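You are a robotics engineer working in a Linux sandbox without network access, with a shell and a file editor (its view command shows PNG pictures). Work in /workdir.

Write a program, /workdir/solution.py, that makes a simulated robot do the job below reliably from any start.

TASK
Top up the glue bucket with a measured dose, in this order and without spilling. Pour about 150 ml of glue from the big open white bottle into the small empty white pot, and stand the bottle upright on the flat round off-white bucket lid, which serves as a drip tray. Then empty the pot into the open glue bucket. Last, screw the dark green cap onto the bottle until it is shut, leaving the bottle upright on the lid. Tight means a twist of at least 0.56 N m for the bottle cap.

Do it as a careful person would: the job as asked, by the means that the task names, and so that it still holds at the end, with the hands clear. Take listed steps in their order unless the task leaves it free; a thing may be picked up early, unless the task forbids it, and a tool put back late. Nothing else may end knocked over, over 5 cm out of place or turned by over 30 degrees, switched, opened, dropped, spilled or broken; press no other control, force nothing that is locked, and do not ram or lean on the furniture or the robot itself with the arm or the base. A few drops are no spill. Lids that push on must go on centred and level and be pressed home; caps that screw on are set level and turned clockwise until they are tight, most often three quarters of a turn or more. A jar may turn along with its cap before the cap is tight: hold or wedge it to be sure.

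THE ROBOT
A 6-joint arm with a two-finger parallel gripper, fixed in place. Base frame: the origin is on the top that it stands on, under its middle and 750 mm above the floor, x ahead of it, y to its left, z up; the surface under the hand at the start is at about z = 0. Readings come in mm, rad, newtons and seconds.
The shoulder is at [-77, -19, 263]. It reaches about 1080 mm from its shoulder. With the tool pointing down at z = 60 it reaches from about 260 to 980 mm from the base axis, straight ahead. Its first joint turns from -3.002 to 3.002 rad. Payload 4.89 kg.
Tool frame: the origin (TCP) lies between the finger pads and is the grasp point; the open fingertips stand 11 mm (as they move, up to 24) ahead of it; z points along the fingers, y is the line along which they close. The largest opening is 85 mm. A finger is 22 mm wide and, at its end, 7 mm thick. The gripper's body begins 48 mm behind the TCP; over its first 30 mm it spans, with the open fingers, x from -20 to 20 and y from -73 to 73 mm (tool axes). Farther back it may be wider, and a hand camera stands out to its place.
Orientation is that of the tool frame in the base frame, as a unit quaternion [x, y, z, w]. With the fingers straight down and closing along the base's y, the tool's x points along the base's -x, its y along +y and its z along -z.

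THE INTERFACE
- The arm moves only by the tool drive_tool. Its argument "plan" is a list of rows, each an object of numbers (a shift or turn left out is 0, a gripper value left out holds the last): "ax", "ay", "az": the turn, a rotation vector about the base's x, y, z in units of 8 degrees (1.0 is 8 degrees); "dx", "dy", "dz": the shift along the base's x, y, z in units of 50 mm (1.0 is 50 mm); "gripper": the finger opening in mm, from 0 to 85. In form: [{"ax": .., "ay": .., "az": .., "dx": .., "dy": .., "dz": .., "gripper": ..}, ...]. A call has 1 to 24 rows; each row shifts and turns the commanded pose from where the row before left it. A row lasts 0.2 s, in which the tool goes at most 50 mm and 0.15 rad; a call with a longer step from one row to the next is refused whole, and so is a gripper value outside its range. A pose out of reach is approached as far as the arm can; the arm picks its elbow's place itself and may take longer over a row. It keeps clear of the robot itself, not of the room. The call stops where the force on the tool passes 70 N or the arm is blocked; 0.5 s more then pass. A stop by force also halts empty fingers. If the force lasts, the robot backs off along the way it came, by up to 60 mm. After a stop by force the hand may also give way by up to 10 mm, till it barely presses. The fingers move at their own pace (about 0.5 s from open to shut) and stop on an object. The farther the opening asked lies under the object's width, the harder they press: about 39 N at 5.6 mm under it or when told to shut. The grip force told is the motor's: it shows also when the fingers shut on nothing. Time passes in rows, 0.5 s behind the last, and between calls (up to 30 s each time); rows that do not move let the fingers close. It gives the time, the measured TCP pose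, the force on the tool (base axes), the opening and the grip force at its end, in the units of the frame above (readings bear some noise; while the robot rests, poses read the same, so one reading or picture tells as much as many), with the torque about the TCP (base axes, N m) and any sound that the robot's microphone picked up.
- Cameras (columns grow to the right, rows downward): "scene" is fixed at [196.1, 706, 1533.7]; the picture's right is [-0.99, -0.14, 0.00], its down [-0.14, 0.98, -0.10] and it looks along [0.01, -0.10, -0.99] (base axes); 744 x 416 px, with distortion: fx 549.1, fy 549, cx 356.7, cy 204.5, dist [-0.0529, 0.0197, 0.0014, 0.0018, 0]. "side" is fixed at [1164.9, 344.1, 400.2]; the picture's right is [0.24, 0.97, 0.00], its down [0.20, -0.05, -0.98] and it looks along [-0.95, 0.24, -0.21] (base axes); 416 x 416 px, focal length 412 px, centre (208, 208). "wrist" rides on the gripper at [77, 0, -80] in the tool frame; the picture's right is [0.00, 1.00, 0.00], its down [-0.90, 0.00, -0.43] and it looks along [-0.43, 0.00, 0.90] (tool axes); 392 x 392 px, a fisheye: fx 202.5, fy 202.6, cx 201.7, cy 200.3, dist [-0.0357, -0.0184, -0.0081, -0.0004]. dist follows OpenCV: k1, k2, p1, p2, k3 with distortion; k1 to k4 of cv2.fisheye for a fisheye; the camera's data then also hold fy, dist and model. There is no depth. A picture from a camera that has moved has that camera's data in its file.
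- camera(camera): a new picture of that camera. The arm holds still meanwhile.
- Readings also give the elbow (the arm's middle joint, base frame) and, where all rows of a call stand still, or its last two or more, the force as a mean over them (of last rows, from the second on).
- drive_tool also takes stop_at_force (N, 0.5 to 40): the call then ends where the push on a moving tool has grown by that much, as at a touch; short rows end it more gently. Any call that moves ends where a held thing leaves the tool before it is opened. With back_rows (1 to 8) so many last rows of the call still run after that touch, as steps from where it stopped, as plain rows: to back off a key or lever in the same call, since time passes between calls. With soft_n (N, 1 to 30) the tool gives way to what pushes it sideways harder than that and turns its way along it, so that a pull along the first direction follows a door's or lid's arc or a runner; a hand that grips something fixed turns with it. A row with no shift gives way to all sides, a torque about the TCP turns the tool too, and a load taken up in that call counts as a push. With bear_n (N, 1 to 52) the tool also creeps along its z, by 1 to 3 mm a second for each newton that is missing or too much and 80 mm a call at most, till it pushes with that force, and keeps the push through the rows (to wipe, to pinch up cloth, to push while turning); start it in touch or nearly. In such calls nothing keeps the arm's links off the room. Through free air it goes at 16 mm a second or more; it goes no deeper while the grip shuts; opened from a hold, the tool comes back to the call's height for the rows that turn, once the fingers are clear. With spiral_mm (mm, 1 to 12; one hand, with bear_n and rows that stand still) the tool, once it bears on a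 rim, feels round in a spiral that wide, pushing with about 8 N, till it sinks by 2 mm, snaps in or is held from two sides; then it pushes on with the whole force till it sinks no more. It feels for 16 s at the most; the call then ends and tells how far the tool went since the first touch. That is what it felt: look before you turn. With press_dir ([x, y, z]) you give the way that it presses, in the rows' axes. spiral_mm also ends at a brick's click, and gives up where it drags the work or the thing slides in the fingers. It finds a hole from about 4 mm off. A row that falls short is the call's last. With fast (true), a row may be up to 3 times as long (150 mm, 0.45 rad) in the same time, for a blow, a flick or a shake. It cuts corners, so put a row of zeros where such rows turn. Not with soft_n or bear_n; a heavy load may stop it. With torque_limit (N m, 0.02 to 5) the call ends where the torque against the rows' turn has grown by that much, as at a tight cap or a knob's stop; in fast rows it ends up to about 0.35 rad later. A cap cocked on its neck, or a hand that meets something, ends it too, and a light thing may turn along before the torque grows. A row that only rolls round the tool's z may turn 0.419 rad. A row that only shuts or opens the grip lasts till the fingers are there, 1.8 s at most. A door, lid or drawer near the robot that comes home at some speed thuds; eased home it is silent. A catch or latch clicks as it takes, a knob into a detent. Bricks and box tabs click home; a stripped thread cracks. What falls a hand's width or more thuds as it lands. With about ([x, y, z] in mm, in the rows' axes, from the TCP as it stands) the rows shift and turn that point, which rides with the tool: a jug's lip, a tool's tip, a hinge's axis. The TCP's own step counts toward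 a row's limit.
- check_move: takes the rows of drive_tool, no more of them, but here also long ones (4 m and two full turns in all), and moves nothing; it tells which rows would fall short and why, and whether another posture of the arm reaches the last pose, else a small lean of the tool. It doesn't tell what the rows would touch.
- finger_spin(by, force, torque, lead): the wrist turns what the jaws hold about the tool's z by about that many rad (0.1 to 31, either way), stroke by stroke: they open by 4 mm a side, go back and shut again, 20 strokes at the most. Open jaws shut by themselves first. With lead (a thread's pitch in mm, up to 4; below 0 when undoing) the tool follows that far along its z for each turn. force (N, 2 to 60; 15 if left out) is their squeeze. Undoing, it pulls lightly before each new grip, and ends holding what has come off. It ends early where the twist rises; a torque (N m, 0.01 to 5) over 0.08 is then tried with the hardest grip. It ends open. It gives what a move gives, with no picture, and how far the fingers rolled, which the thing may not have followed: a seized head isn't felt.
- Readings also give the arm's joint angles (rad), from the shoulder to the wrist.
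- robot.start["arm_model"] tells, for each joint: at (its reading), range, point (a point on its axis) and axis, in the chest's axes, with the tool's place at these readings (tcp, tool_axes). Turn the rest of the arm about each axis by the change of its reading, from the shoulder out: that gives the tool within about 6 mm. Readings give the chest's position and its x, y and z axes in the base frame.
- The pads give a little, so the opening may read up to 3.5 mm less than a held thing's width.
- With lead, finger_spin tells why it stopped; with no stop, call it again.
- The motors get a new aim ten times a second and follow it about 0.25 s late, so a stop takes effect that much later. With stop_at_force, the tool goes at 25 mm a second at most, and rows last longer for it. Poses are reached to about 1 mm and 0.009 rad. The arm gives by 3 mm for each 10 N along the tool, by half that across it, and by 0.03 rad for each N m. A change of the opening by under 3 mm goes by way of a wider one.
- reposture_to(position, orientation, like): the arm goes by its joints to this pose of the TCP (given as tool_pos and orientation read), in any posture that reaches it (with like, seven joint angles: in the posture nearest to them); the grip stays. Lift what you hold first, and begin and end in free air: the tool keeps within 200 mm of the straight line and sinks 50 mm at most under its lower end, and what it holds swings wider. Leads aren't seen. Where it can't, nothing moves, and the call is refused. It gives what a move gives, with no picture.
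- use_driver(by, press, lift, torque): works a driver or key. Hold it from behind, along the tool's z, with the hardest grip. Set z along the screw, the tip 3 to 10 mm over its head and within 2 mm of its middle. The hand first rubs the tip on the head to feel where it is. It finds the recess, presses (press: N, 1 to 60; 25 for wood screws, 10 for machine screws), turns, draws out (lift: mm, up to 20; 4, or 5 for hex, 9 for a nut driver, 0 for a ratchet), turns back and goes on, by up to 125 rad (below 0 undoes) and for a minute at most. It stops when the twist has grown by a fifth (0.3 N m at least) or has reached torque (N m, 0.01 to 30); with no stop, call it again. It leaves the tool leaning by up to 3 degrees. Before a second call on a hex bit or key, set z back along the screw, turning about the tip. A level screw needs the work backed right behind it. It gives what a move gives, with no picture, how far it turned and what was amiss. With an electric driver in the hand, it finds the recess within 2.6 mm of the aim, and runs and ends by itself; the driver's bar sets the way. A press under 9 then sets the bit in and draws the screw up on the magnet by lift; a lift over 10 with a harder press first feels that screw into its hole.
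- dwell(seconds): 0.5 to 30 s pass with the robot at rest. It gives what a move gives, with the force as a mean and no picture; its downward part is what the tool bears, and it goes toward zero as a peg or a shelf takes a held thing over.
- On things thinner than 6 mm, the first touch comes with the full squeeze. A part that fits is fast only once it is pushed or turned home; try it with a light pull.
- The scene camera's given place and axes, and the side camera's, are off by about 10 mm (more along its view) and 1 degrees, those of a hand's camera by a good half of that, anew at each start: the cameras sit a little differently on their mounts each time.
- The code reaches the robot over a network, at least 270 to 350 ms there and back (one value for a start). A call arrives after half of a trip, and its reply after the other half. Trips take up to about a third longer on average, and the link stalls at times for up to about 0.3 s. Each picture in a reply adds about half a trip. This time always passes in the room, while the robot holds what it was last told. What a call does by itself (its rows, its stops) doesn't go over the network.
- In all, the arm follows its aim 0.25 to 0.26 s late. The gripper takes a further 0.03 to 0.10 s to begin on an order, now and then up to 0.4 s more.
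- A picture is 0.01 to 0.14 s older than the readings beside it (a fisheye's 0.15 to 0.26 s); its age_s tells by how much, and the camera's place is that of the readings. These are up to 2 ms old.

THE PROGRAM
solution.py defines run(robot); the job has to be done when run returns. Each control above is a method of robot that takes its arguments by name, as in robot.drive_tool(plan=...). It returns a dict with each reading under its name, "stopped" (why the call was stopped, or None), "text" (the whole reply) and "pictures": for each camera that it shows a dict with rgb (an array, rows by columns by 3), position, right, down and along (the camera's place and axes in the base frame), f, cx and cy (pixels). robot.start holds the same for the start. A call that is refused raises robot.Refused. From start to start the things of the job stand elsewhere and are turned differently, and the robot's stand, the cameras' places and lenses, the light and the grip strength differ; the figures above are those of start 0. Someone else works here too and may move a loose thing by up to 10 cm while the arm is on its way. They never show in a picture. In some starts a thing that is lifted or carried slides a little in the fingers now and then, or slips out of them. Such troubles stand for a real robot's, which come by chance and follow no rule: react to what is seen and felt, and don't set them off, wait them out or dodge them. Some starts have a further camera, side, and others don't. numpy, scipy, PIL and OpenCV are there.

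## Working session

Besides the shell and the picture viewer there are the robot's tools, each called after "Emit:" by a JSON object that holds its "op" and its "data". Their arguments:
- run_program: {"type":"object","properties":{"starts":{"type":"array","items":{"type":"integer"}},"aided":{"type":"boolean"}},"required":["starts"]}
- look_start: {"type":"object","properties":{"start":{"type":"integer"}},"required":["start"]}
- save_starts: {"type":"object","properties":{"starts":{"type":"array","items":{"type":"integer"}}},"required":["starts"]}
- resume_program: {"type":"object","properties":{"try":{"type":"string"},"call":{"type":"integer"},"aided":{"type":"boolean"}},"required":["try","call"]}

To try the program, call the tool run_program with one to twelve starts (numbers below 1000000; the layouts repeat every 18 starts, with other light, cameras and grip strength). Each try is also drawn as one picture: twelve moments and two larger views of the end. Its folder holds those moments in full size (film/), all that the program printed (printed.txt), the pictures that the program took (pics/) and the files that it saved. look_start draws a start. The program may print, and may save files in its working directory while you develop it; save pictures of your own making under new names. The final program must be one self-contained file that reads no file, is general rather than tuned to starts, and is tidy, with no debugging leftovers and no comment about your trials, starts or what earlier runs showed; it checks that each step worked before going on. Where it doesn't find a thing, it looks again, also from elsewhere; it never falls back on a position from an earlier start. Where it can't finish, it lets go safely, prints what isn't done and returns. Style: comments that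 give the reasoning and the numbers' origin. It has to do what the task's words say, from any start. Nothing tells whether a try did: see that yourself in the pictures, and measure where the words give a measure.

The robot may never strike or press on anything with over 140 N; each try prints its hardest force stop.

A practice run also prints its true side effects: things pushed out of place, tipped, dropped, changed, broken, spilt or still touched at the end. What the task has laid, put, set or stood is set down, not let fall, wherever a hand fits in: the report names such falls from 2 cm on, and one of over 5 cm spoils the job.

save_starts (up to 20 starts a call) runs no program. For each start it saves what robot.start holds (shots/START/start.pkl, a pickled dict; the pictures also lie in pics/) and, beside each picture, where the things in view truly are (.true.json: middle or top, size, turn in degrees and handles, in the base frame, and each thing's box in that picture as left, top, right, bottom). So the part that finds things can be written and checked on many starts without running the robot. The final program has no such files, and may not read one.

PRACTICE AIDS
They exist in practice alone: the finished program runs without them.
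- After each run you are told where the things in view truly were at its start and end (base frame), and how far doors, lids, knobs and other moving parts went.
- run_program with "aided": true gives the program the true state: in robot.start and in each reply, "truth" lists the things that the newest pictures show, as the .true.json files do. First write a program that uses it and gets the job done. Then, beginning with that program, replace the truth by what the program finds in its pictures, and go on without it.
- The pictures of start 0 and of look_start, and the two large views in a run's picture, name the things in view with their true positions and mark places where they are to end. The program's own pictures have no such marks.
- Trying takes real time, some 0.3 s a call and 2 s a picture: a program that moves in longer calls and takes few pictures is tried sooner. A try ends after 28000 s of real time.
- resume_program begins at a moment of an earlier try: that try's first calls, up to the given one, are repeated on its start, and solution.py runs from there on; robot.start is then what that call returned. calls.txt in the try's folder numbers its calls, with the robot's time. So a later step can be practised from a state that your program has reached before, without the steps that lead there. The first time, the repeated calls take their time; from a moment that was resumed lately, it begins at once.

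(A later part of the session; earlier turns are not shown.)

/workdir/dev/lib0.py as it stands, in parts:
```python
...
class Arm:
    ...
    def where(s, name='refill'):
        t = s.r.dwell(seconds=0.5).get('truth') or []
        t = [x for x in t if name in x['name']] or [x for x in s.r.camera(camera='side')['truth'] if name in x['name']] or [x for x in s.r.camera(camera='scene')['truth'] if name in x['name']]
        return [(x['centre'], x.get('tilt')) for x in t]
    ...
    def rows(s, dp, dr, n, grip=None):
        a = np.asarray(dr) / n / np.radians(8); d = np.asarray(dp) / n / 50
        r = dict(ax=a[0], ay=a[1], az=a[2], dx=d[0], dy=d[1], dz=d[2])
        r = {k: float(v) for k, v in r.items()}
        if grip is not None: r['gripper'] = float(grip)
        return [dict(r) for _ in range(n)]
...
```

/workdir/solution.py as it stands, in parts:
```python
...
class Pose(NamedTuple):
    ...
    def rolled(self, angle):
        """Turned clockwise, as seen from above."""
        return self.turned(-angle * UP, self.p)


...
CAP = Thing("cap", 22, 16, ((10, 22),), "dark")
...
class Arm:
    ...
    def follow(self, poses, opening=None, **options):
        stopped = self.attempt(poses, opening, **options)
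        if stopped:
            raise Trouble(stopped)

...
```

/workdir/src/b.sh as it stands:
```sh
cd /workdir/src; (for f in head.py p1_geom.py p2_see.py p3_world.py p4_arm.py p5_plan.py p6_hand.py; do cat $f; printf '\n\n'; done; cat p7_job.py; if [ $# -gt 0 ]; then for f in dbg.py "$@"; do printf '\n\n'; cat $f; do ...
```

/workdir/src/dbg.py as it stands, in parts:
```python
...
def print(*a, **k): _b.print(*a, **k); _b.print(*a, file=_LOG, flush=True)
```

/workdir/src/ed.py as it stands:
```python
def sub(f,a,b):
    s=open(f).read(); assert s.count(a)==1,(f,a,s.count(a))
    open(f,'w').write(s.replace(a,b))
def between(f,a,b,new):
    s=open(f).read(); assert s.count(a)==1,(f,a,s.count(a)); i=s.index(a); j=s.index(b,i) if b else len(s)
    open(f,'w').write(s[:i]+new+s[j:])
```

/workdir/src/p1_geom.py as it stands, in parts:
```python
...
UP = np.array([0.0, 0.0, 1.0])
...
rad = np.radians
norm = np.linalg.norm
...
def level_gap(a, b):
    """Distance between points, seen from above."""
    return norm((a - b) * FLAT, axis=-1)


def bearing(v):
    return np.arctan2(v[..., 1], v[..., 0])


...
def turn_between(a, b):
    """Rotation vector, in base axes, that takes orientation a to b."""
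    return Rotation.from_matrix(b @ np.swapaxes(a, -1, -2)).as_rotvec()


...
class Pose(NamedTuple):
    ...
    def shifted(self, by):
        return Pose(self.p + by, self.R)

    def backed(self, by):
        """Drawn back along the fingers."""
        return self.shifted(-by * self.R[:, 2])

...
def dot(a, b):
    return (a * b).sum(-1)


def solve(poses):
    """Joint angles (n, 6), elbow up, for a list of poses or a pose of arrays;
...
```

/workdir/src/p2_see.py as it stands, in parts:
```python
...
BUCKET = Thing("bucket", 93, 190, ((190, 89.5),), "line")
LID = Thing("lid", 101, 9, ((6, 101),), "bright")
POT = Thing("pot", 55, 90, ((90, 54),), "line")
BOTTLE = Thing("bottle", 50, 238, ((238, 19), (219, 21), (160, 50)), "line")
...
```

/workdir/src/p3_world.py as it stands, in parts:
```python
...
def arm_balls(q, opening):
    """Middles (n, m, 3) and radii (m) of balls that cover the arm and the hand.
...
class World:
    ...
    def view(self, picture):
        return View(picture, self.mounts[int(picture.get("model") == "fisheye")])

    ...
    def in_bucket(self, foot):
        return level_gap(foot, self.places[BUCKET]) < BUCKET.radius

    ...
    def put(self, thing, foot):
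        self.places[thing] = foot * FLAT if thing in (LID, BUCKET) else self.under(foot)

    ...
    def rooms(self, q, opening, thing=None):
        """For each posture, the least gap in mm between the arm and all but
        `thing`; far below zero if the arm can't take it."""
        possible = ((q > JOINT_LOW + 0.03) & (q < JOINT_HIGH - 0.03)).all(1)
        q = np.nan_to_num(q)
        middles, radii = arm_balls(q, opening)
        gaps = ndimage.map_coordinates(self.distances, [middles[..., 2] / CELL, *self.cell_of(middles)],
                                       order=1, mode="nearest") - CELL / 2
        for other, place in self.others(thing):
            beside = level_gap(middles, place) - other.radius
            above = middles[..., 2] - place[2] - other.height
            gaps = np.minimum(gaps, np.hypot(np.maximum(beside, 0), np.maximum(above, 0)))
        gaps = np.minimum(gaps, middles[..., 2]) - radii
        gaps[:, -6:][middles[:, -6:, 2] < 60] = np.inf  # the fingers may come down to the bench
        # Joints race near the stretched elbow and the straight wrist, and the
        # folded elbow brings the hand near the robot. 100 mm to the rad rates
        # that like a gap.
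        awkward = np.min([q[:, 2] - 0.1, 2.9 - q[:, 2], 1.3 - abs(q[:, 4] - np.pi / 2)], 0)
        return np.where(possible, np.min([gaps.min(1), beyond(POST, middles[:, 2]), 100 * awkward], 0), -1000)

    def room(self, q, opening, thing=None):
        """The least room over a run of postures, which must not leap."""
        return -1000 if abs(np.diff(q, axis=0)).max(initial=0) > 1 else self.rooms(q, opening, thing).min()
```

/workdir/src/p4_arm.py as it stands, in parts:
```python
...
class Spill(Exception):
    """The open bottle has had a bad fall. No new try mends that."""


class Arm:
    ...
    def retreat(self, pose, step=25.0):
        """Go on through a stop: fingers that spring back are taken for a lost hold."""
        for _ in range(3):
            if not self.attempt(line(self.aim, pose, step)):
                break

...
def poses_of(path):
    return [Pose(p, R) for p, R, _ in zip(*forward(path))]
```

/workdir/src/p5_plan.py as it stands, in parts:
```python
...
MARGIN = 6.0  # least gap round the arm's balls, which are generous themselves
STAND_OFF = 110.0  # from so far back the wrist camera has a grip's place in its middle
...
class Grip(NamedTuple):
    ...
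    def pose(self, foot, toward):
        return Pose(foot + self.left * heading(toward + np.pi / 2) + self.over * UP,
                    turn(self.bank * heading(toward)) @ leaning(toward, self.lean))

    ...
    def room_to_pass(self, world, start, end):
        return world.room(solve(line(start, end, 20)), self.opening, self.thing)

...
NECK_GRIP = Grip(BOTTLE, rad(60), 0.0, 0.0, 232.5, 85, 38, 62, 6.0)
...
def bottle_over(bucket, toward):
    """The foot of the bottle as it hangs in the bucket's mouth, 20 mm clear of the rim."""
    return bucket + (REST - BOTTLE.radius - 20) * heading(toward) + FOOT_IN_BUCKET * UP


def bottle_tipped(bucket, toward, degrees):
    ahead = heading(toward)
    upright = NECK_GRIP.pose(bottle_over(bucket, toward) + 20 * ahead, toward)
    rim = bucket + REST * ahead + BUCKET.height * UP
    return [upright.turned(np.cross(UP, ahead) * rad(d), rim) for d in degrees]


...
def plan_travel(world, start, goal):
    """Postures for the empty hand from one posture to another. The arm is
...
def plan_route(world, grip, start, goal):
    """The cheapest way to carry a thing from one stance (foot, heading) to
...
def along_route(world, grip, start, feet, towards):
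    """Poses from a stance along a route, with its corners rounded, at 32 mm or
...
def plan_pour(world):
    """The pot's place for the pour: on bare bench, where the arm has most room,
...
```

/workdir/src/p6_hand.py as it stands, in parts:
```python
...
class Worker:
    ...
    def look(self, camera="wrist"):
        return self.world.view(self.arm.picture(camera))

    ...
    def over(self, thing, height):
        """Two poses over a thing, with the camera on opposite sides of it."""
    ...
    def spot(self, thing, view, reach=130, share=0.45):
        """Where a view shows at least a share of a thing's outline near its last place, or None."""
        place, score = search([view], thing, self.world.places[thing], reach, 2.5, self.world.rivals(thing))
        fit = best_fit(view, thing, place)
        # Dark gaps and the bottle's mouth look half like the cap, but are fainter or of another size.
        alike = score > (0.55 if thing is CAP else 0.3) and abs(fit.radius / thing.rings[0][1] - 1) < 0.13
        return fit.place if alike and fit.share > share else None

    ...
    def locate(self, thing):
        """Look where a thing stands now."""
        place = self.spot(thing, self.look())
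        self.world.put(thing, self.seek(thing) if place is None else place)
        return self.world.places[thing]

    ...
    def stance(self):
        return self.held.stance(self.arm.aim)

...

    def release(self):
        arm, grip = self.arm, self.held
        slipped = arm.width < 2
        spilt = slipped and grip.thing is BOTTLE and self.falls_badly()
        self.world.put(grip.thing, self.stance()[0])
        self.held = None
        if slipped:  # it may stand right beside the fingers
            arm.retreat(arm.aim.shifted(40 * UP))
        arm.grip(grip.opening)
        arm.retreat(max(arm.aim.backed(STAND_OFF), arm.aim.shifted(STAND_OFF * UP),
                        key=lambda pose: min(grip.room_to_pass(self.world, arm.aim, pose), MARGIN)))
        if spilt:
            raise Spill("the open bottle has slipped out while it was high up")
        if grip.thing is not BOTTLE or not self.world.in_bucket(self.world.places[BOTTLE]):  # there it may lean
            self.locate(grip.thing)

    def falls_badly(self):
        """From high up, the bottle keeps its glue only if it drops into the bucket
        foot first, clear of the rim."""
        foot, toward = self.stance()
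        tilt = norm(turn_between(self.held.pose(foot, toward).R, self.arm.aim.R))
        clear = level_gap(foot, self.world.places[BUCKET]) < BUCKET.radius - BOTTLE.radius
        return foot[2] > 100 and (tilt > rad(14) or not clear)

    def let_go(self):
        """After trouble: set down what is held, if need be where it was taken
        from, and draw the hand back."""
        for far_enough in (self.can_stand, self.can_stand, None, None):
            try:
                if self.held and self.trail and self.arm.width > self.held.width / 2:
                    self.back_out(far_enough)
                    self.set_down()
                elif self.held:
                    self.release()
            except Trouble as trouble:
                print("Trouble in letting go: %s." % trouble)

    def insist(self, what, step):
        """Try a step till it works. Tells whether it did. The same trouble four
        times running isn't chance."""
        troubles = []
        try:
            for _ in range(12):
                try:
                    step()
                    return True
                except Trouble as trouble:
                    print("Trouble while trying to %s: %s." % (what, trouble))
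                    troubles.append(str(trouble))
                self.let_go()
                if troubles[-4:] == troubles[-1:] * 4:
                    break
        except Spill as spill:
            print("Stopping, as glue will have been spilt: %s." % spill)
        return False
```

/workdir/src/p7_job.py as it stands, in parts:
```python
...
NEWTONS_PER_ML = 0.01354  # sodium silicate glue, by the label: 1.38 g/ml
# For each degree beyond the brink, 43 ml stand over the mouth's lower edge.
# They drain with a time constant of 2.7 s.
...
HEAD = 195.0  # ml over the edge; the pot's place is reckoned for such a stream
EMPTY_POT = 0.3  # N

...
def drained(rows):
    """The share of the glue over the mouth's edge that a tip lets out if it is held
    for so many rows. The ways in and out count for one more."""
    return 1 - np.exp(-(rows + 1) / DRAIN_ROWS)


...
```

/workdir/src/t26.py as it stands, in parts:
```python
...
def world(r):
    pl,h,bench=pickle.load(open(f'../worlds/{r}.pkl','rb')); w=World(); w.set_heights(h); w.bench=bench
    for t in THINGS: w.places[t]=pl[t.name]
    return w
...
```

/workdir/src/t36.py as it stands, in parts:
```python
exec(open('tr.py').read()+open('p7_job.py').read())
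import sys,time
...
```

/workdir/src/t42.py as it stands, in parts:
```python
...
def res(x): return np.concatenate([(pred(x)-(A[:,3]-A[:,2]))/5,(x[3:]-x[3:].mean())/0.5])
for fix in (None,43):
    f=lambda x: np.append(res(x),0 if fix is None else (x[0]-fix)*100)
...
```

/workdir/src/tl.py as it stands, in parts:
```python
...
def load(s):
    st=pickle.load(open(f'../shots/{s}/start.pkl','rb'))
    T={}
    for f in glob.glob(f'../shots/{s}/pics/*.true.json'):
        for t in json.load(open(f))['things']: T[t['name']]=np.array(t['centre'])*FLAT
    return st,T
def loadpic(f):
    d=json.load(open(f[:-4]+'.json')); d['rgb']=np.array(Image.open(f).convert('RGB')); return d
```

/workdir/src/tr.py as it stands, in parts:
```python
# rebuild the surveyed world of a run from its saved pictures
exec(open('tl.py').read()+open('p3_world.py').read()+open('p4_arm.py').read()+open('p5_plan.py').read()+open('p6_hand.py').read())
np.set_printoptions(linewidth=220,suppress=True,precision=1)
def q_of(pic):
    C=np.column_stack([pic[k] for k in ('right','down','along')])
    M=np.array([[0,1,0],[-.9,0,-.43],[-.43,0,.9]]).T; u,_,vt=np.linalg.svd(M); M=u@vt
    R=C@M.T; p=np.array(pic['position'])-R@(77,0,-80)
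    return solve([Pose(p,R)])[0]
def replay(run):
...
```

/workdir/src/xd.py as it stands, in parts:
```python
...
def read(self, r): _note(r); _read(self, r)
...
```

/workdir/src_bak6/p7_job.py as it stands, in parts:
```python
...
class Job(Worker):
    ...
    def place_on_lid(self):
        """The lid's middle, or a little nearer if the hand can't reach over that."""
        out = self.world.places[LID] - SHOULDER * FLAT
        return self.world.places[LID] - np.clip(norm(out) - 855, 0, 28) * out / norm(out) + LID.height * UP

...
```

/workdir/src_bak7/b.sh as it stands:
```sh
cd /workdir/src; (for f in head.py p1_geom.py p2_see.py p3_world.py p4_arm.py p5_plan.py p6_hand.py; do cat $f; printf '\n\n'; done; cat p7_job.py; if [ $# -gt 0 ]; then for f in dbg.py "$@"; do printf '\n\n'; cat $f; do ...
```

```bash
cd /workdir/src; cat > t43.py <<'E'
exec(open('t26.py').read().split("if __name__")[0])
np.set_printoptions(precision=2)
def selfgap(q):
    m,r=arm_balls(q,85); cam=m[:,13]; a,b=m[:,3],m[:,7]
    t=np.clip(dot(cam-a,b-a)/dot(b-a,b-a),0,1)
    return norm(cam-a-t[:,None]*(b-a),axis=1).round(), t.round(2)
q0=np.array([[-0.19,0.27,1.84,2.56,2.55,-2.09]]); print(selfgap(q0))
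print(selfgap(np.array([[-0.18,0.26,1.83,2.53,2.56,-2.07],[-0.1,0.21,1.79,2.32,2.59,-1.93],[-0.02,0.18,1.73,2.1,2.61,-1.78]])))
for j,d in product((3,4,5),(-1,1)):
    q=q0[0].copy(); q[j]+=d; print(j,d,selfgap(np.linspace(q0[0],q,21)[1:])[0][:12])
for r in ('047_start109','028_start16','047_start115','046_start14','047_start113','047_start110'):
    w=world(r); b=w.places[BUCKET]; S=plan_pour(w); u=bearing(S-b); w.places[POT]=S
    def route(g,s,goal):
        c,f,t=plan_route(w,g,s,goal); P=along_route(w,g,(s[0],t[0]),f,t); q=solve(P); return selfgap(q)[0].min(), q[:,4].max().round(2)
    q=solve(bottle_tipped(b,u,np.linspace(0,92,25)))
    print(r,'tip',selfgap(q)[0].min(),q[:,4].max(),'in',route(NECK_GRIP,(w.places[BOTTLE],None),(bottle_over(b,u),u)),'out',route(NECK_GRIP,(bottle_over(b,u),u),(w.places[LID]+9*UP,None)))
E
python t43.py
```

```text
(array([144.]), array([1.]))
(array([142., 132., 121.]), array([1., 1., 1.]))
3 -1 [144. 144. 144. 144. 144. 144. 144. 144. 144. 144. 144. 144.]
3 1 [144. 144. 144. 144. 144. 144. 144. 144. 144. 144. 144. 144.]
4 -1 [145. 147. 149. 152. 154. 157. 161. 164. 168. 172. 176. 180.]
4 1 [142. 142. 141. 141. 142. 143. 144. 145. 147. 149. 152. 155.]
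5 -1 [147. 150. 153. 156. 159. 162. 165. 168. 171. 173. 176. 178.]
5 1 [140. 137. 133. 130. 126. 123. 119. 116. 112. 109. 105. 101.]
047_start109 tip 135.0 2.5804432649901643 in (np.float64(131.0), np.float64(2.59)) out (np.float64(126.0), np.float64(2.6))
028_start16 tip 131.0 2.5920695646570753 in (np.float64(126.0), np.float64(2.6)) out (np.float64(130.0), np.float64(2.59))
047_start115 tip 266.0 1.6599907349433596 in (np.float64(263.0), np.float64(0.99)) out (np.float64(277.0), np.float64(0.86))
046_start14 tip 264.0 1.7298509818255074 in (np.float64(263.0), np.float64(1.01)) out (np.float64(268.0), np.float64(0.95))
047_start113 tip 263.0 1.769032912721331 in (np.float64(266.0), np.float64(0.97)) out (np.float64(275.0), np.float64(0.88))
047_start110 tip 255.0 1.958314267085753 in (np.float64(279.0), np.float64(1.19)) out (np.float64(278.0), np.float64(0.84))
```

```bash
cd /workdir/src; cat > t44.py <<'E'
exec(open('t26.py').read().split("if __name__")[0])
np.set_printoptions(precision=3)
for r in ('054_start127','054_start124','053_start127','053_start124','047_start109'):
    qs=[]
    for f in sorted(glob.glob(f'../runs/{r}/pics/*wrist.png')):
        d=json.load(open(f[:-4]+'.json')); qs.append(q_of(d))
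    qs=np.array(qs); k=np.argsort(-qs[:,4])[:3]; print(r,qs[k])
E
python t44.py; grep -v spot ../runs/054_start127/log.txt | sed -n '/carry_up/,/TIP/p' | head -24 | cut -c1-150;  grep -v spot ../runs/054_start124/log.txt | sed -n '/carry_up/,/rest 1 /p' | head -24 | cut -c1-150
```

```text
054_start127 [[ 0.031  0.432  1.637  2.376  2.596 -1.924]
 [ 0.029  0.431  1.639  2.383  2.593 -1.929]
 [ 0.028  0.429  1.637  2.376  2.592 -1.928]]
054_start124 [[ 0.882  0.473  1.546  2.242  2.607 -1.83 ]
 [ 0.882  0.472  1.551  2.257  2.604 -1.843]
 [ 0.882  0.472  1.547  2.245  2.602 -1.832]]
053_start127 [[ 0.027  0.426  1.637  2.366  2.594 -1.927]
 [ 0.028  0.426  1.644  2.382  2.591 -1.94 ]
 [ 0.025  0.425  1.645  2.386  2.589 -1.941]]
053_start124 [[ 0.878  0.471  1.551  2.266  2.601 -1.85 ]
 [ 0.88   0.471  1.55   2.258  2.599 -1.845]
 [ 0.878  0.467  1.558  2.277  2.593 -1.86 ]]
047_start109 [[ 0.031  0.43   1.633  2.36   2.594 -1.922]
 [ 0.029  0.427  1.635  2.366  2.588 -1.931]
 [-0.269  0.072  2.522  3.385  2.357 -2.532]]
# 87 move_held<carry<carry_up 12  p [ 646.5 -313.4  267.4] F [  0.   -0.3 -11.8] T [-0.04 -0.02  0.02] w 36.9 q6 -2.75 
# 89 touch<carry_up<fill_pot 7 {'stop_at_force': 4} p [ 646.6 -313.4  245.5] F [ -0.1  -0.5 -11.2] T [-0.09 -0.05 -0.02] w 36.9 q6 -2.74 
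# 90 go<carry_up<fill_pot 1  p [ 646.9 -313.6  267.4] F [ -0.3   0.4 -11.5] T [-0.09 -0.07 -0.01] w 36.9 q6 -2.74 
# 96 move_held<carry<carry_up 16  p [717.2 -52.3 459.1] F [  0.2  -0.4 -10.8] T [ 0.03 -0.01 -0.01] w 36.6 q6 -1.92 
# 100 touch<fill_pot<insist 6 {'stop_at_force': 6} p [717.2 -54.5 372.9] F [  1.   -0.3 -11.2] T [-0.01 -0.01  0.02] w 36.6 q6 -1.93 
# 101 go<settle<fill_pot 1  p [717.2 -54.4 372.9] F [  0.1  -0.  -11.6] T [ 0.03 -0.01  0.01] w 36.6 q6 -1.93 
# 102 go<settle<fill_pot 1  p [717.2 -53.2 372.1] F [  0.5  -0.3 -10.4] T [0.05 0.02 0.  ] w 36.6 q6 -1.93 
# 133 rest 30 [  0.03  -0.01 -11.43] [0.05 0.02 0.01] 36.6
# TIP peak 89.37 brink 84.90 poured 0.0 rows 9
# 94 move_held<carry<carry_up 6  p [678.3 193.8 267.4] F [  0.   -0.8 -11.1] T [-0.01 -0.02 -0.01] w 37.4 q6 -2.76 
# 96 touch<carry_up<fill_pot 7 {'stop_at_force': 4} p [680.6 195.5 245.4] F [ -0.7   0.1 -11.5] T [-0.01  0.   -0.01] w 37.4 q6 -2.76 
# 97 go<carry_up<fill_pot 1  p [680.  196.7 267.3] F [  0.1   0.4 -10.6] T [-0.04 -0.1   0.02] w 37.4 q6 -2.75 
# 103 move_held<carry<carry_up 17  p [545.9 469.4 460.5] F [ -0.3   0.4 -11.1] T [ 0.01 -0.01  0.01] w 36.2 q6 -1.84 
# 108 touch<fill_pot<insist 6 {'stop_at_force': 6} p [546.8 469.7 371.6] F [ -0.5  -0.5 -11.8] T [ 0.05  0.01 -0.04] w 36.2 q6 -1.85 
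# 109 go<settle<fill_pot 1  p [546.5 469.5 371.9] F [  0.    0.1 -11.4] T [ 0.02  0.   -0.03] w 36.2 q6 -1.85 
# 110 go<settle<fill_pot 1  p [545.4 470.4 372.6] F [ -0.4  -1.  -10.2] T [0.02 0.01 0.01] w 36.2 q6 -1.84 
# 141 rest 30 [ -0.03   0.01 -11.48] [ 0.02  0.04 -0.01] 36.2
# TIP peak 89.37 brink 84.90 poured 0.0 rows 9
# 143 move_held<carry<tip_bottle 3  p [562.1 460.8 374. ] F [ -0.6   1.  -10.6] T [ 0.04  0.15 -0.06] w 36.2 q6 -1.90 
# 146 move_held<carry<tip_bottle 12  p [681.5 384.8 357.8] F [-5.3  2.2 -4.6] T [-0.1   0.21 -0.04] w 36.2 q6 -2.16 
# 152 move_held<carry<tip_bottle 24  p [747.7 345.1 277.3] F [-0.9 -0.2 -1.5] T [-0.02  0.15  0.17] w 36.2 q6 -2.40 
# 157 move_held<back_out<tip_bottle 22  p [561.7 460.6 372.5] F [ -1.1   0.1 -10. ] T [0.09 0.25 0.  ] w 36.2 q6 -1.90 
# 159 go<dose<dose 3  p [544.5 471.4 372.9] F [ -0.4   0.2 -10. ] T [ 0.01 -0.01 -0.02] w 36.2 q6 -1.84 
# 160 rest 1 [  0.03   0.08 -10.2 ] [ 0.02  0.01 -0.04] 36.2
```

```bash
cd /workdir/src; cat > t45.py <<'E'
exec(open('tr.py').read().replace("open('p3_world.py').read()","open('p3_world.py').read().replace('1.3 - abs(q[:, 4] - np.pi / 2)]','q[:, 4] - 0.27, %s - q[:, 4]]'%LIM)"),globals().update(LIM=__import__('sys').argv.pop(1)) or globals())
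exec(open('t26.py').read().split('\n',1)[1])
E
for L in 2.62; do python t45.py $L 047_start109 028_start16 029_start16 | cut -c1-230; done
```

```text
047_start109 u -106 room [9, 8, 7, 6, 5] lidgap 1
    ['pot c652 take 80(62) goal 80 rows 14 zmax 28 high 0 room 64', 'pot c686 take 130(62) goal 180 rows 16 zmax 28 high 0 room 47']
    bottle c3630 take 43(32) goal 253 rows 40 zmax 227 high 12 room 6 | bottle c2512 take 250(10) goal 170 rows 22 zmax 227 high 16 room 10
    pot c3724 take 440(62) goal 670 rows 50 zmax 221 high 12 room 14 55 | cap c3144 take 239(47) goal 230 rows 26 zmax 278 high 12 room 24 2.8s
028_start16 no free place for the pot beside the bucket
029_start16 no free place for the pot beside the bucket
```

```bash
cd /workdir/src; sed -i 's/for fix in (None,43)/for fix in (50,)/' t42.py; python t42.py | head -1 | cut -c1-60; cat > /tmp/x.py <<'E'
from ed import *
between('p3_world.py','        # Joints race near the stretched','        return np.where(possible','''        # Joints race near the stretched elbow and the straight wrist, and the
        # folded elbow brings the hand near the robot. By check_move, the open hand
        # meets the forearm when the wrist is bent back to 2.55 rad, a narrower one
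        # later. 100 mm to the rad rates all that like a gap.
        awkward = np.min([q[:, 2] - 0.1, 2.9 - q[:, 2], q[:, 4] - 0.27, 2.59 + (85 - opening) / 220 - q[:, 4]], 0)
''')
between('p6_hand.py','    def release(self):','    def falls_badly(self):','''    def release(self):
        arm, grip, world = self.arm, self.held, self.world
        slipped = arm.width < 2
        bad_fall = slipped and grip.thing is BOTTLE and self.falls_badly()
        world.put(grip.thing, self.stance()[0])
        self.held = None
        if slipped:  # it may stand right beside the fingers
            arm.retreat(arm.aim.shifted(40 * UP))
        arm.grip(grip.opening)
        arm.retreat(max(arm.aim.backed(STAND_OFF), arm.aim.shifted(STAND_OFF * UP),
                        key=lambda pose: min(grip.room_to_pass(world, arm.aim, pose), MARGIN)))
        if bad_fall:
            world.put(BOTTLE, self.landed_upright())
        elif grip.thing is not BOTTLE or not world.in_bucket(world.places[BOTTLE]):  # there it may lean
            self.locate(grip.thing)

''')
between('p6_hand.py','    def falls_badly(self):','    def let_go(self):','''    def falls_badly(self):
        """From high up, the bottle is sure to keep its glue only if it drops into
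        the bucket foot first, clear of the rim."""
        foot, toward = self.stance()
        tilt = norm(turn_between(self.held.pose(foot, toward).R, self.arm.aim.R))
        clear = level_gap(foot, self.world.places[BUCKET]) < BUCKET.radius - BOTTLE.radius
        return foot[2] > 100 and (tilt > rad(14) or not clear)

    def landed_upright(self):
        """Where the bottle stands on the bench after such a fall."""
        for camera in ("wrist", "scene"):
            place = self.spot(BOTTLE, self.look(camera), 200, 0.6)
            if place is not None and not self.world.in_bucket(place):
                return place
        raise Spill("the open bottle has fallen from high up and isn't seen standing")

''')
E
PYTHONPATH=. python /tmp/x.py
cat > t46.py <<'E'
exec(open('tr.py').read()+open('p7_job.py').read())
k=replay('054_start127'); w=k.world
fs=sorted(glob.glob('../runs/054_start127/pics/*.png'))[-2:]
w.put(POT,np.array([777,-325,0.])); w.put(BOTTLE,np.array([636,-182,0.]))
for f in fs:
    p=loadpic(f)
    for kk in ('position','right','down','along'): p[kk]=np.array(p[kk])
    print(f,k.spot(BOTTLE,w.view(p),200,0.6))
w.put(BOTTLE,np.array([642,-190,0.])); q=np.array([-0.19,0.27,1.84,2.56,2.55,-2.09]); P=poses_of(q[None])[0]
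print([NECK_GRIP.room_to_pass(w,P,e) for e in (P.backed(110),P.shifted(110*UP))]); q=solve([P.shifted(110*UP)])[0]
c,f,t=plan_route(w,NECK_GRIP,(w.places[BOTTLE],None),(place_on_lid(w),None)); print(c,np.degrees(t))
P=along_route(w,NECK_GRIP,(w.places[BOTTLE],t[0]),f,t); print(NECK_GRIP.room(w,P),[NECK_GRIP.stance(p)[0].round() for p in P])
print(plan_travel(w,q,solve([NECK_GRIP.pose(w.places[BOTTLE],t[0]).backed(110)])[0]) is not None)
E
python t46.py; python t26.py 047_start109 028_start16 029_start16 | cut -c1-220
```

```text
[50.    2.43 17.66] 85.03 0.48 33.293186209207335 [(np.float
../runs/054_start127/pics/107_wrist.png None
../runs/054_start127/pics/108_scene.png [ 643.5 -199.     0. ]
[np.float64(-1.4806174987887388), np.float64(4.0000000000000036)]
462.8160802710455 [ 90. 100. 100. 100. 100. 100.]
64.65550874986849 [array([ 642., -190.,   35.]), array([ 642., -190.,   35.]), array([ 627., -195.,   35.]), array([ 612., -200.,   35.]), array([ 612., -200.,   34.]), array([ 583., -210.,   34.]), array([ 553., -220.,   34.]), array([ 524., -230.,   34.]), array([ 494., -240.,   34.])]
True
047_start109 u -76 room [21, 21, 22, 23, 15] lidgap 144
    ['pot c920 take 29(62) goal 10 rows 17 zmax 19 high 0 room 51', 'pot c915 take 180(60) goal 310 rows 21 zmax 19 high 0 room 58']
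    bottle c2815 take -66(60) goal -76 rows 28 zmax 227 high 11 room 22 | bottle c2811 take 280(-2) goal 300 rows 20 zmax 227 high 14 room 20
    pot c4795 take 420(48) goal 660 rows 42 zmax 221 high 27 room 6 55 | cap c3144 take 239(47) goal 230 rows 26 zmax 278 high 12 room 24 3.5s
028_start16 u -31 room [19, 19, 19, 20, 18] lidgap 145
    ['pot c1658 take 80(62) goal 40 rows 22 zmax 29 high 0 room 27', 'pot c1676 take 280(46) goal 340 rows 23 zmax 29 high 0 room 29']
    bottle c2646 take -11(58) goal -31 rows 23 zmax 227 high 11 room 20 | bottle c2808 take 330(-2) goal 350 rows 20 zmax 227 high 14 room 21
    pot c2756 take 490(62) goal 540 rows 22 zmax 221 high 12 room 42 49 | cap c3143 take 290(47) goal 280 rows 26 zmax 278 high 12 room 24 3.1s
029_start16 u -30 room [20, 20, 21, 22, 7] lidgap 149
    ['pot c1711 take 80(62) goal 40 rows 22 zmax 28 high 0 room 25', 'pot c1731 take 280(46) goal 350 rows 23 zmax 29 high 0 room 25']
    bottle c2567 take -9(57) goal -29 rows 24 zmax 227 high 11 room 21 | bottle c2791 take 330(-2) goal 350 rows 20 zmax 227 high 14 room 21
    pot c5078 take 460(53) goal 700 rows 41 zmax 221 high 25 room 7 55 | cap c3140 take 290(47) goal 280 rows 26 zmax 278 high 12 room 23 3.2s
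```

```bash
cd /workdir/src; cat > /tmp/x.py <<'E'
from ed import *
between('p7_job.py','# For each degree beyond the brink','EMPTY_POT = ','''# By weight, 50 ml stand over the mouth's lower edge for each degree beyond the
# brink, and they drain with a time constant of 3.5 s.
BRINK = 85.05  # degrees, for the bottle as it is filled
ML_PER_DEGREE = 50.0
DRAIN_ROWS = 17.7
HEAD = 212.0  # most ml over the edge; the pot's place is reckoned for such a stream
''')
sub('p7_job.py','''for so many rows. The ways in and out count for one more."""
    return 1 - np.exp(-(rows + 1) / DRAIN_ROWS)''','''for so many rows. The ways in and out count for 2.4 more."""
    return 1 - np.exp(-(rows + 2.4) / DRAIN_ROWS)''')
sub('p6_hand.py','bad_fall = slipped and grip.thing is BOTTLE and self.falls_badly()','bad_fall = slipped and grip.thing is not CAP and self.falls_badly()')
sub('p6_hand.py','world.put(BOTTLE, self.landed_upright())','world.put(grip.thing, self.landed_upright(grip.thing))')
between('p6_hand.py','    def falls_badly(self):','    def let_go(self):','''    def falls_badly(self):
        """The only harmless fall from high up is the bottle's into the bucket, foot
        first and clear of the rim."""
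        foot, toward = self.stance()
        upright = norm(turn_between(self.held.pose(foot, toward).R, self.arm.aim.R)) < rad(14)
        clear = level_gap(foot, self.world.places[BUCKET]) < BUCKET.radius - BOTTLE.radius
        return foot[2] > 100 and not (self.held.thing is BOTTLE and upright and clear)

    def landed_upright(self, thing):
        """Where a vessel stands on the bench after a bad fall."""
        for camera in ("wrist", "scene"):
            place = self.spot(thing, self.look(camera), 200, 0.6)
            if place is not None and not self.world.in_bucket(place):
                return place
        raise Spill("the %s has fallen from high up and isn't seen standing" % thing.name)

''')
sub('p6_hand.py','Stopping, as glue will have been spilt','Stopping, as glue may have been spilt')
sub('p4_arm.py','"""The open bottle has had a bad fall. No new try mends that."""','"""A vessel has fallen over. No new try mends that."""')
E
PYTHONPATH=. python /tmp/x.py; bash b.sh; cd ..; python -m pyflakes solution.py 2>&1 | head; wc solution.py; awk 'length>120' solution.py; grep -n -i 'open(\|start [0-9]\|trial\|debug\|log(' solution.py; grep -n 'SHARE_PER\|self\.peak' solution.py; cp solution.py src/final_a.py
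```

```text
python3.13: No module named pyflakes
 1714 10199 81225 solution.py
            arm.follow([above.rolled(back) for back in np.linspace(0, -2.75 - arm.q[5], 16)[1:]])  # the wrist turns 3 rad either way
238:        rgb = np.log(cv2.remap(self.rgb, uv, None, cv2.INTER_LINEAR) + 15)
```

Emit:
{"op": "run_program", "data": {"starts": [131,132]}}

```text
start 131: the program ran to its end; ended at 483 s after 204 calls; force stops 0; side effects: none; picture: runs/056_start131/film.png
truly, at the start (base frame, mm): glue refill bottle middle [35.0, 656.0, 119.0], turned -174.0 degrees; glue pot middle [544.0, 859.0, 45.0], turned -49.0 degrees; bucket lid middle [215.0, 853.0, 5.0], turned -95.0 degrees; glue bucket middle [269.0, 323.0, 95.0], turned -172.0 degrees; honeycomb pad middle [261.0, 93.0, 314.0], turned -83.0 degrees; honeycomb pad middle [262.0, 96.0, 284.0], turned -84.0 degrees; honeycomb pad middle [260.0, 93.0, 254.0], turned -82.0 degrees; honeycomb pad middle [399.0, 75.0, 314.0], turned -80.0 degrees; honeycomb pad middle [404.0, 77.0, 284.0], turned -80.0 degrees; honeycomb pad middle [257.0, 94.0, 224.0], turned -83.0 degrees
truly, at the end (base frame, mm): glue refill bottle middle [215.0, 842.0, 128.0], turned 110.0 degrees; glue pot middle [171.0, 583.0, 45.0], turned 172.0 degrees; bucket lid middle [217.0, 854.0, 4.0], turned -96.0 degrees; glue bucket middle [269.0, 323.0, 95.0], turned -172.0 degrees; bottle cap middle [215.0, 842.0, 243.0], turned -98.0 degrees
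truly, parts that move: bucket handle turns from -135 (shut) to 135 (open) degrees: -135 at the start, -135 to -135 on the way, -135 at the end
Trouble while trying to pour 150 ml into the pot: the pot isn't where it was.
Poured 146 ml.
Tightened the cap with 0.62 N m.
Done.

start 132: the program ran to its end; ended at 513 s after 214 calls; force stops 0; side effects: none; picture: runs/056_start132/film.png
truly, at the start (base frame, mm): glue refill bottle middle [118.0, 893.0, 119.0], turned -4.0 degrees; glue pot middle [454.0, 875.0, 45.0], turned -147.0 degrees; bucket lid middle [280.0, 620.0, 5.0], turned -180.0 degrees; glue bucket middle [269.0, 323.0, 95.0], turned -172.0 degrees
truly, at the end (base frame, mm): glue refill bottle middle [282.0, 623.0, 128.0], turned 29.0 degrees; glue pot middle [100.0, 557.0, 48.0], turned 159.0 degrees; bucket lid middle [280.0, 621.0, 4.0], turned 179.0 degrees; glue bucket middle [269.0, 323.0, 95.0], turned -172.0 degrees; bottle cap middle [282.0, 623.0, 243.0], turned -142.0 degrees; foil scrap middle [246.0, 485.0, 3.0], turned -180.0 degrees; bucket handle middle [322.0, 331.0, 94.0], turned to -135.0 degrees (shut -135.0, open 135.0); empty sachet middle [402.0, 482.0, 5.0], its own corners [[380.0, 501.0, 0.0], [372.0, 476.0, 1.0], [421.0, 458.0, 4.0], [431.0, 492.0, 0.0]], 76% lying open; paper scrap middle [83.0, 529.0, 2.0], turned -180.0 degrees; empty sachet middle [134.0, 448.0, 4.0], its own corners [[171.0, 462.0, 1.0], [130.0, 487.0, 2.0], [104.0, 441.0, 1.0], [139.0, 409.0, 0.0]], 96% lying open; wrapper scrap middle [385.0, 414.0, 3.0], turned 180.0 degrees
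truly, parts that move: bucket handle turns from -135 (shut) to 135 (open) degrees: -135 at the start, -135 to -135 on the way, -135 at the end
Looking for the pot from elsewhere.
Trouble while trying to pour 150 ml into the pot: the pot isn't where it was.
Poured 156 ml.
Tightened the cap with 0.60 N m.
Done.
```

```bash
cd /workdir; cmp solution.py src/final_a.py && echo same; ls runs | tail -4; cat runs/056_start131/printed.txt runs/056_start132/printed.txt
```

```text
same
054_start128
055_start127
056_start131
056_start132
Trouble while trying to pour 150 ml into the pot: the pot isn't where it was.
Poured 146 ml.
Tightened the cap with 0.62 N m.
Done.
Looking for the pot from elsewhere.
Trouble while trying to pour 150 ml into the pot: the pot isn't where it was.
Poured 156 ml.
Tightened the cap with 0.60 N m.
Done.
```

View /workdir/runs/056_start131/film.png

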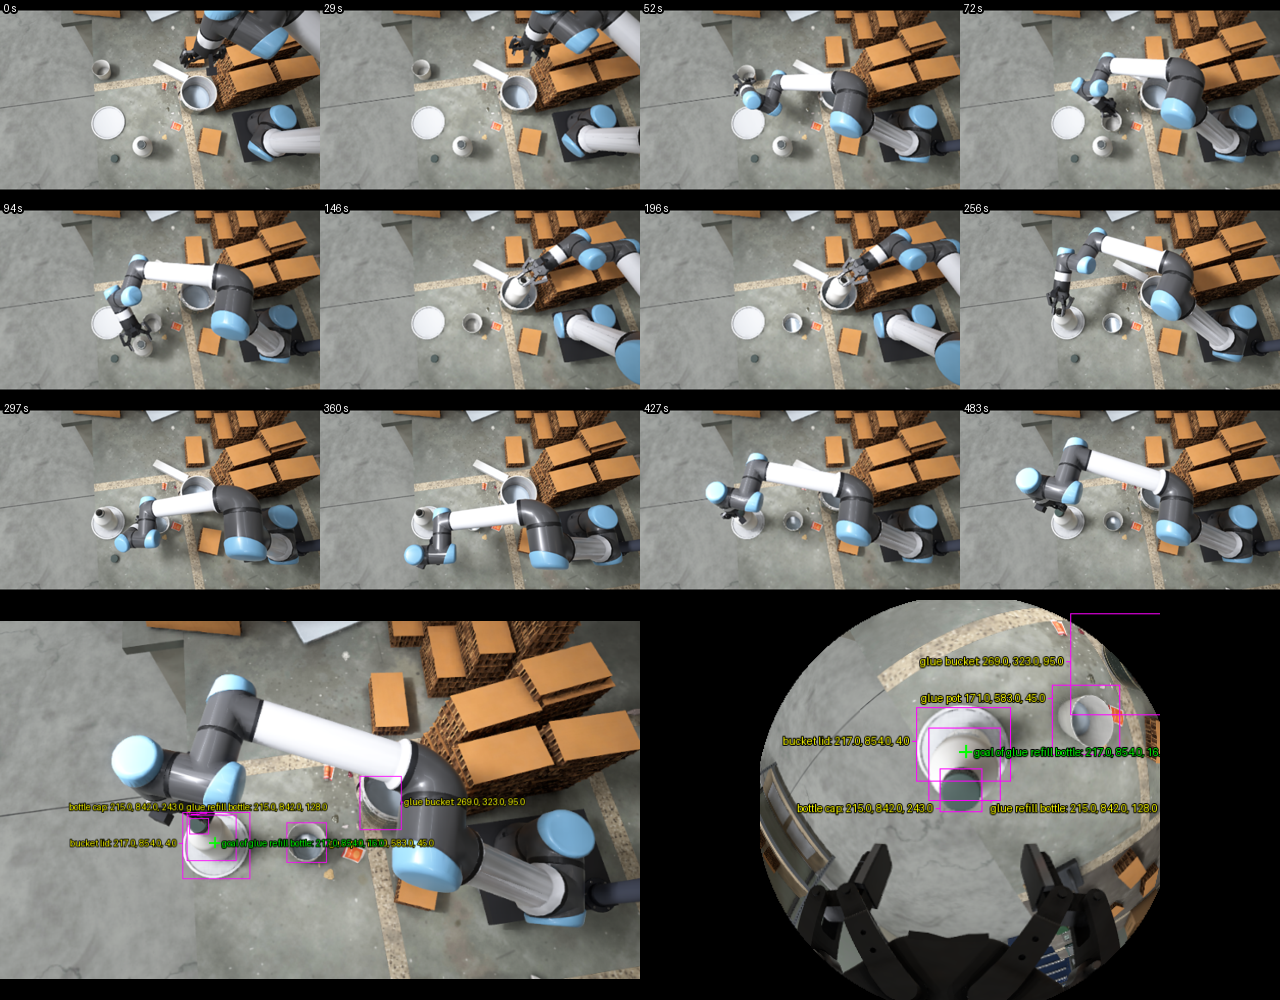

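View /workdir/runs/056_start132/film.png

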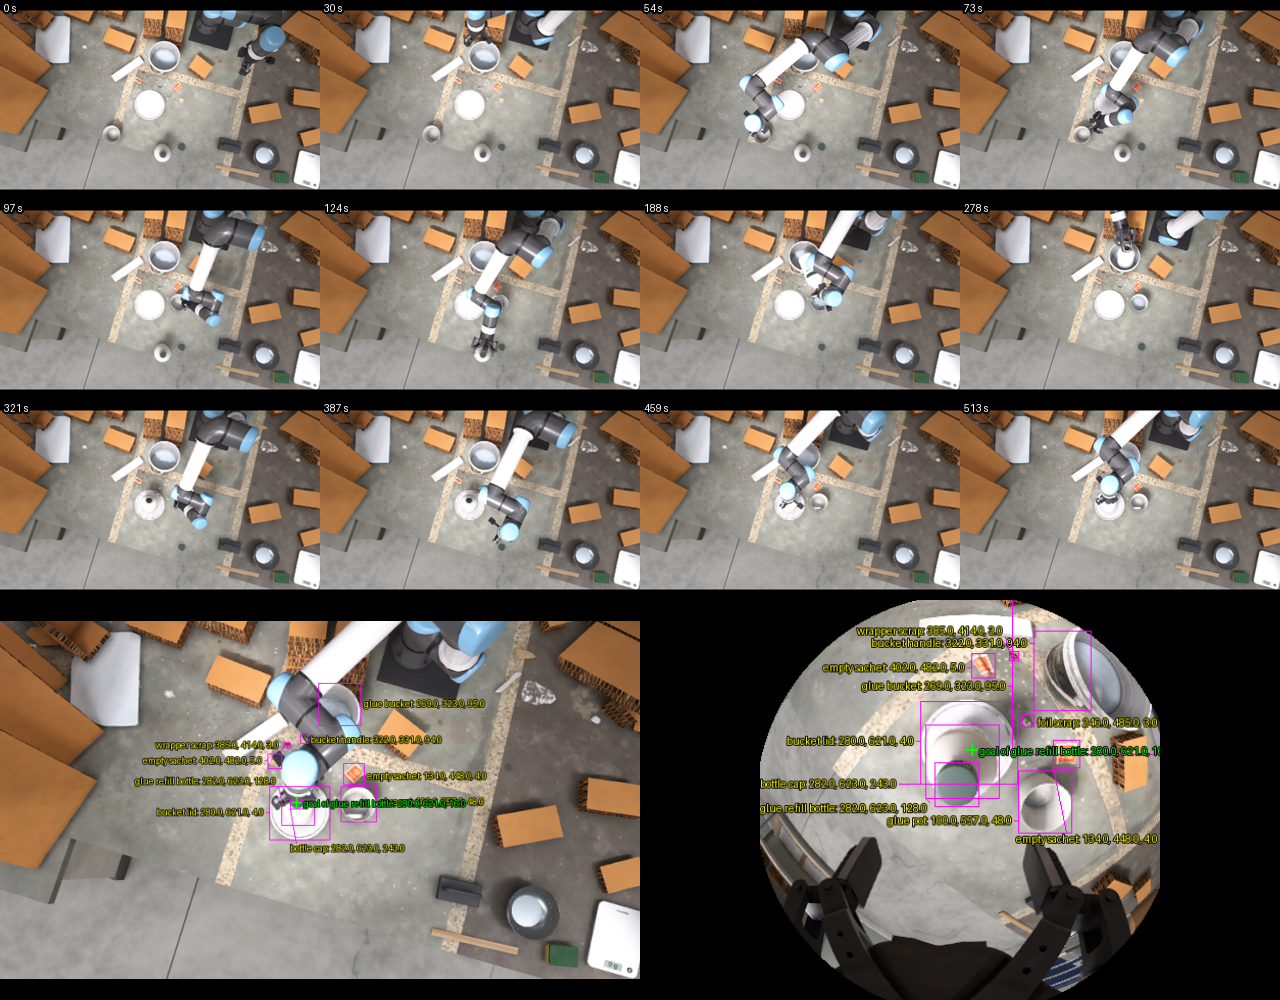

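```bash
cd /workdir/src; cat > /tmp/x.py <<'E'
from ed import *
sub('p7_job.py','''            arm.follow([above.rolled(back) for back in np.linspace(0, -2.75 - arm.q[5], 16)[1:]])  # the wrist turns 3 rad either way
''','''            # The wrist turns 3 rad either way, so it is wound back first.
            arm.follow([above.rolled(back) for back in np.linspace(0, -2.75 - arm.q[5], 16)[1:]])
''')
E
PYTHONPATH=. python /tmp/x.py; bash b.sh; cd ..; diff solution.py src/final_a.py; awk 'length>120' solution.py; cp solution.py src/final_b.py
```

```text
1643,1644c1643
<             # The wrist turns 3 rad either way, so it is wound back first.
<             arm.follow([above.rolled(back) for back in np.linspace(0, -2.75 - arm.q[5], 16)[1:]])
---
>             arm.follow([above.rolled(back) for back in np.linspace(0, -2.75 - arm.q[5], 16)[1:]])  # the wrist turns 3 rad either way
```

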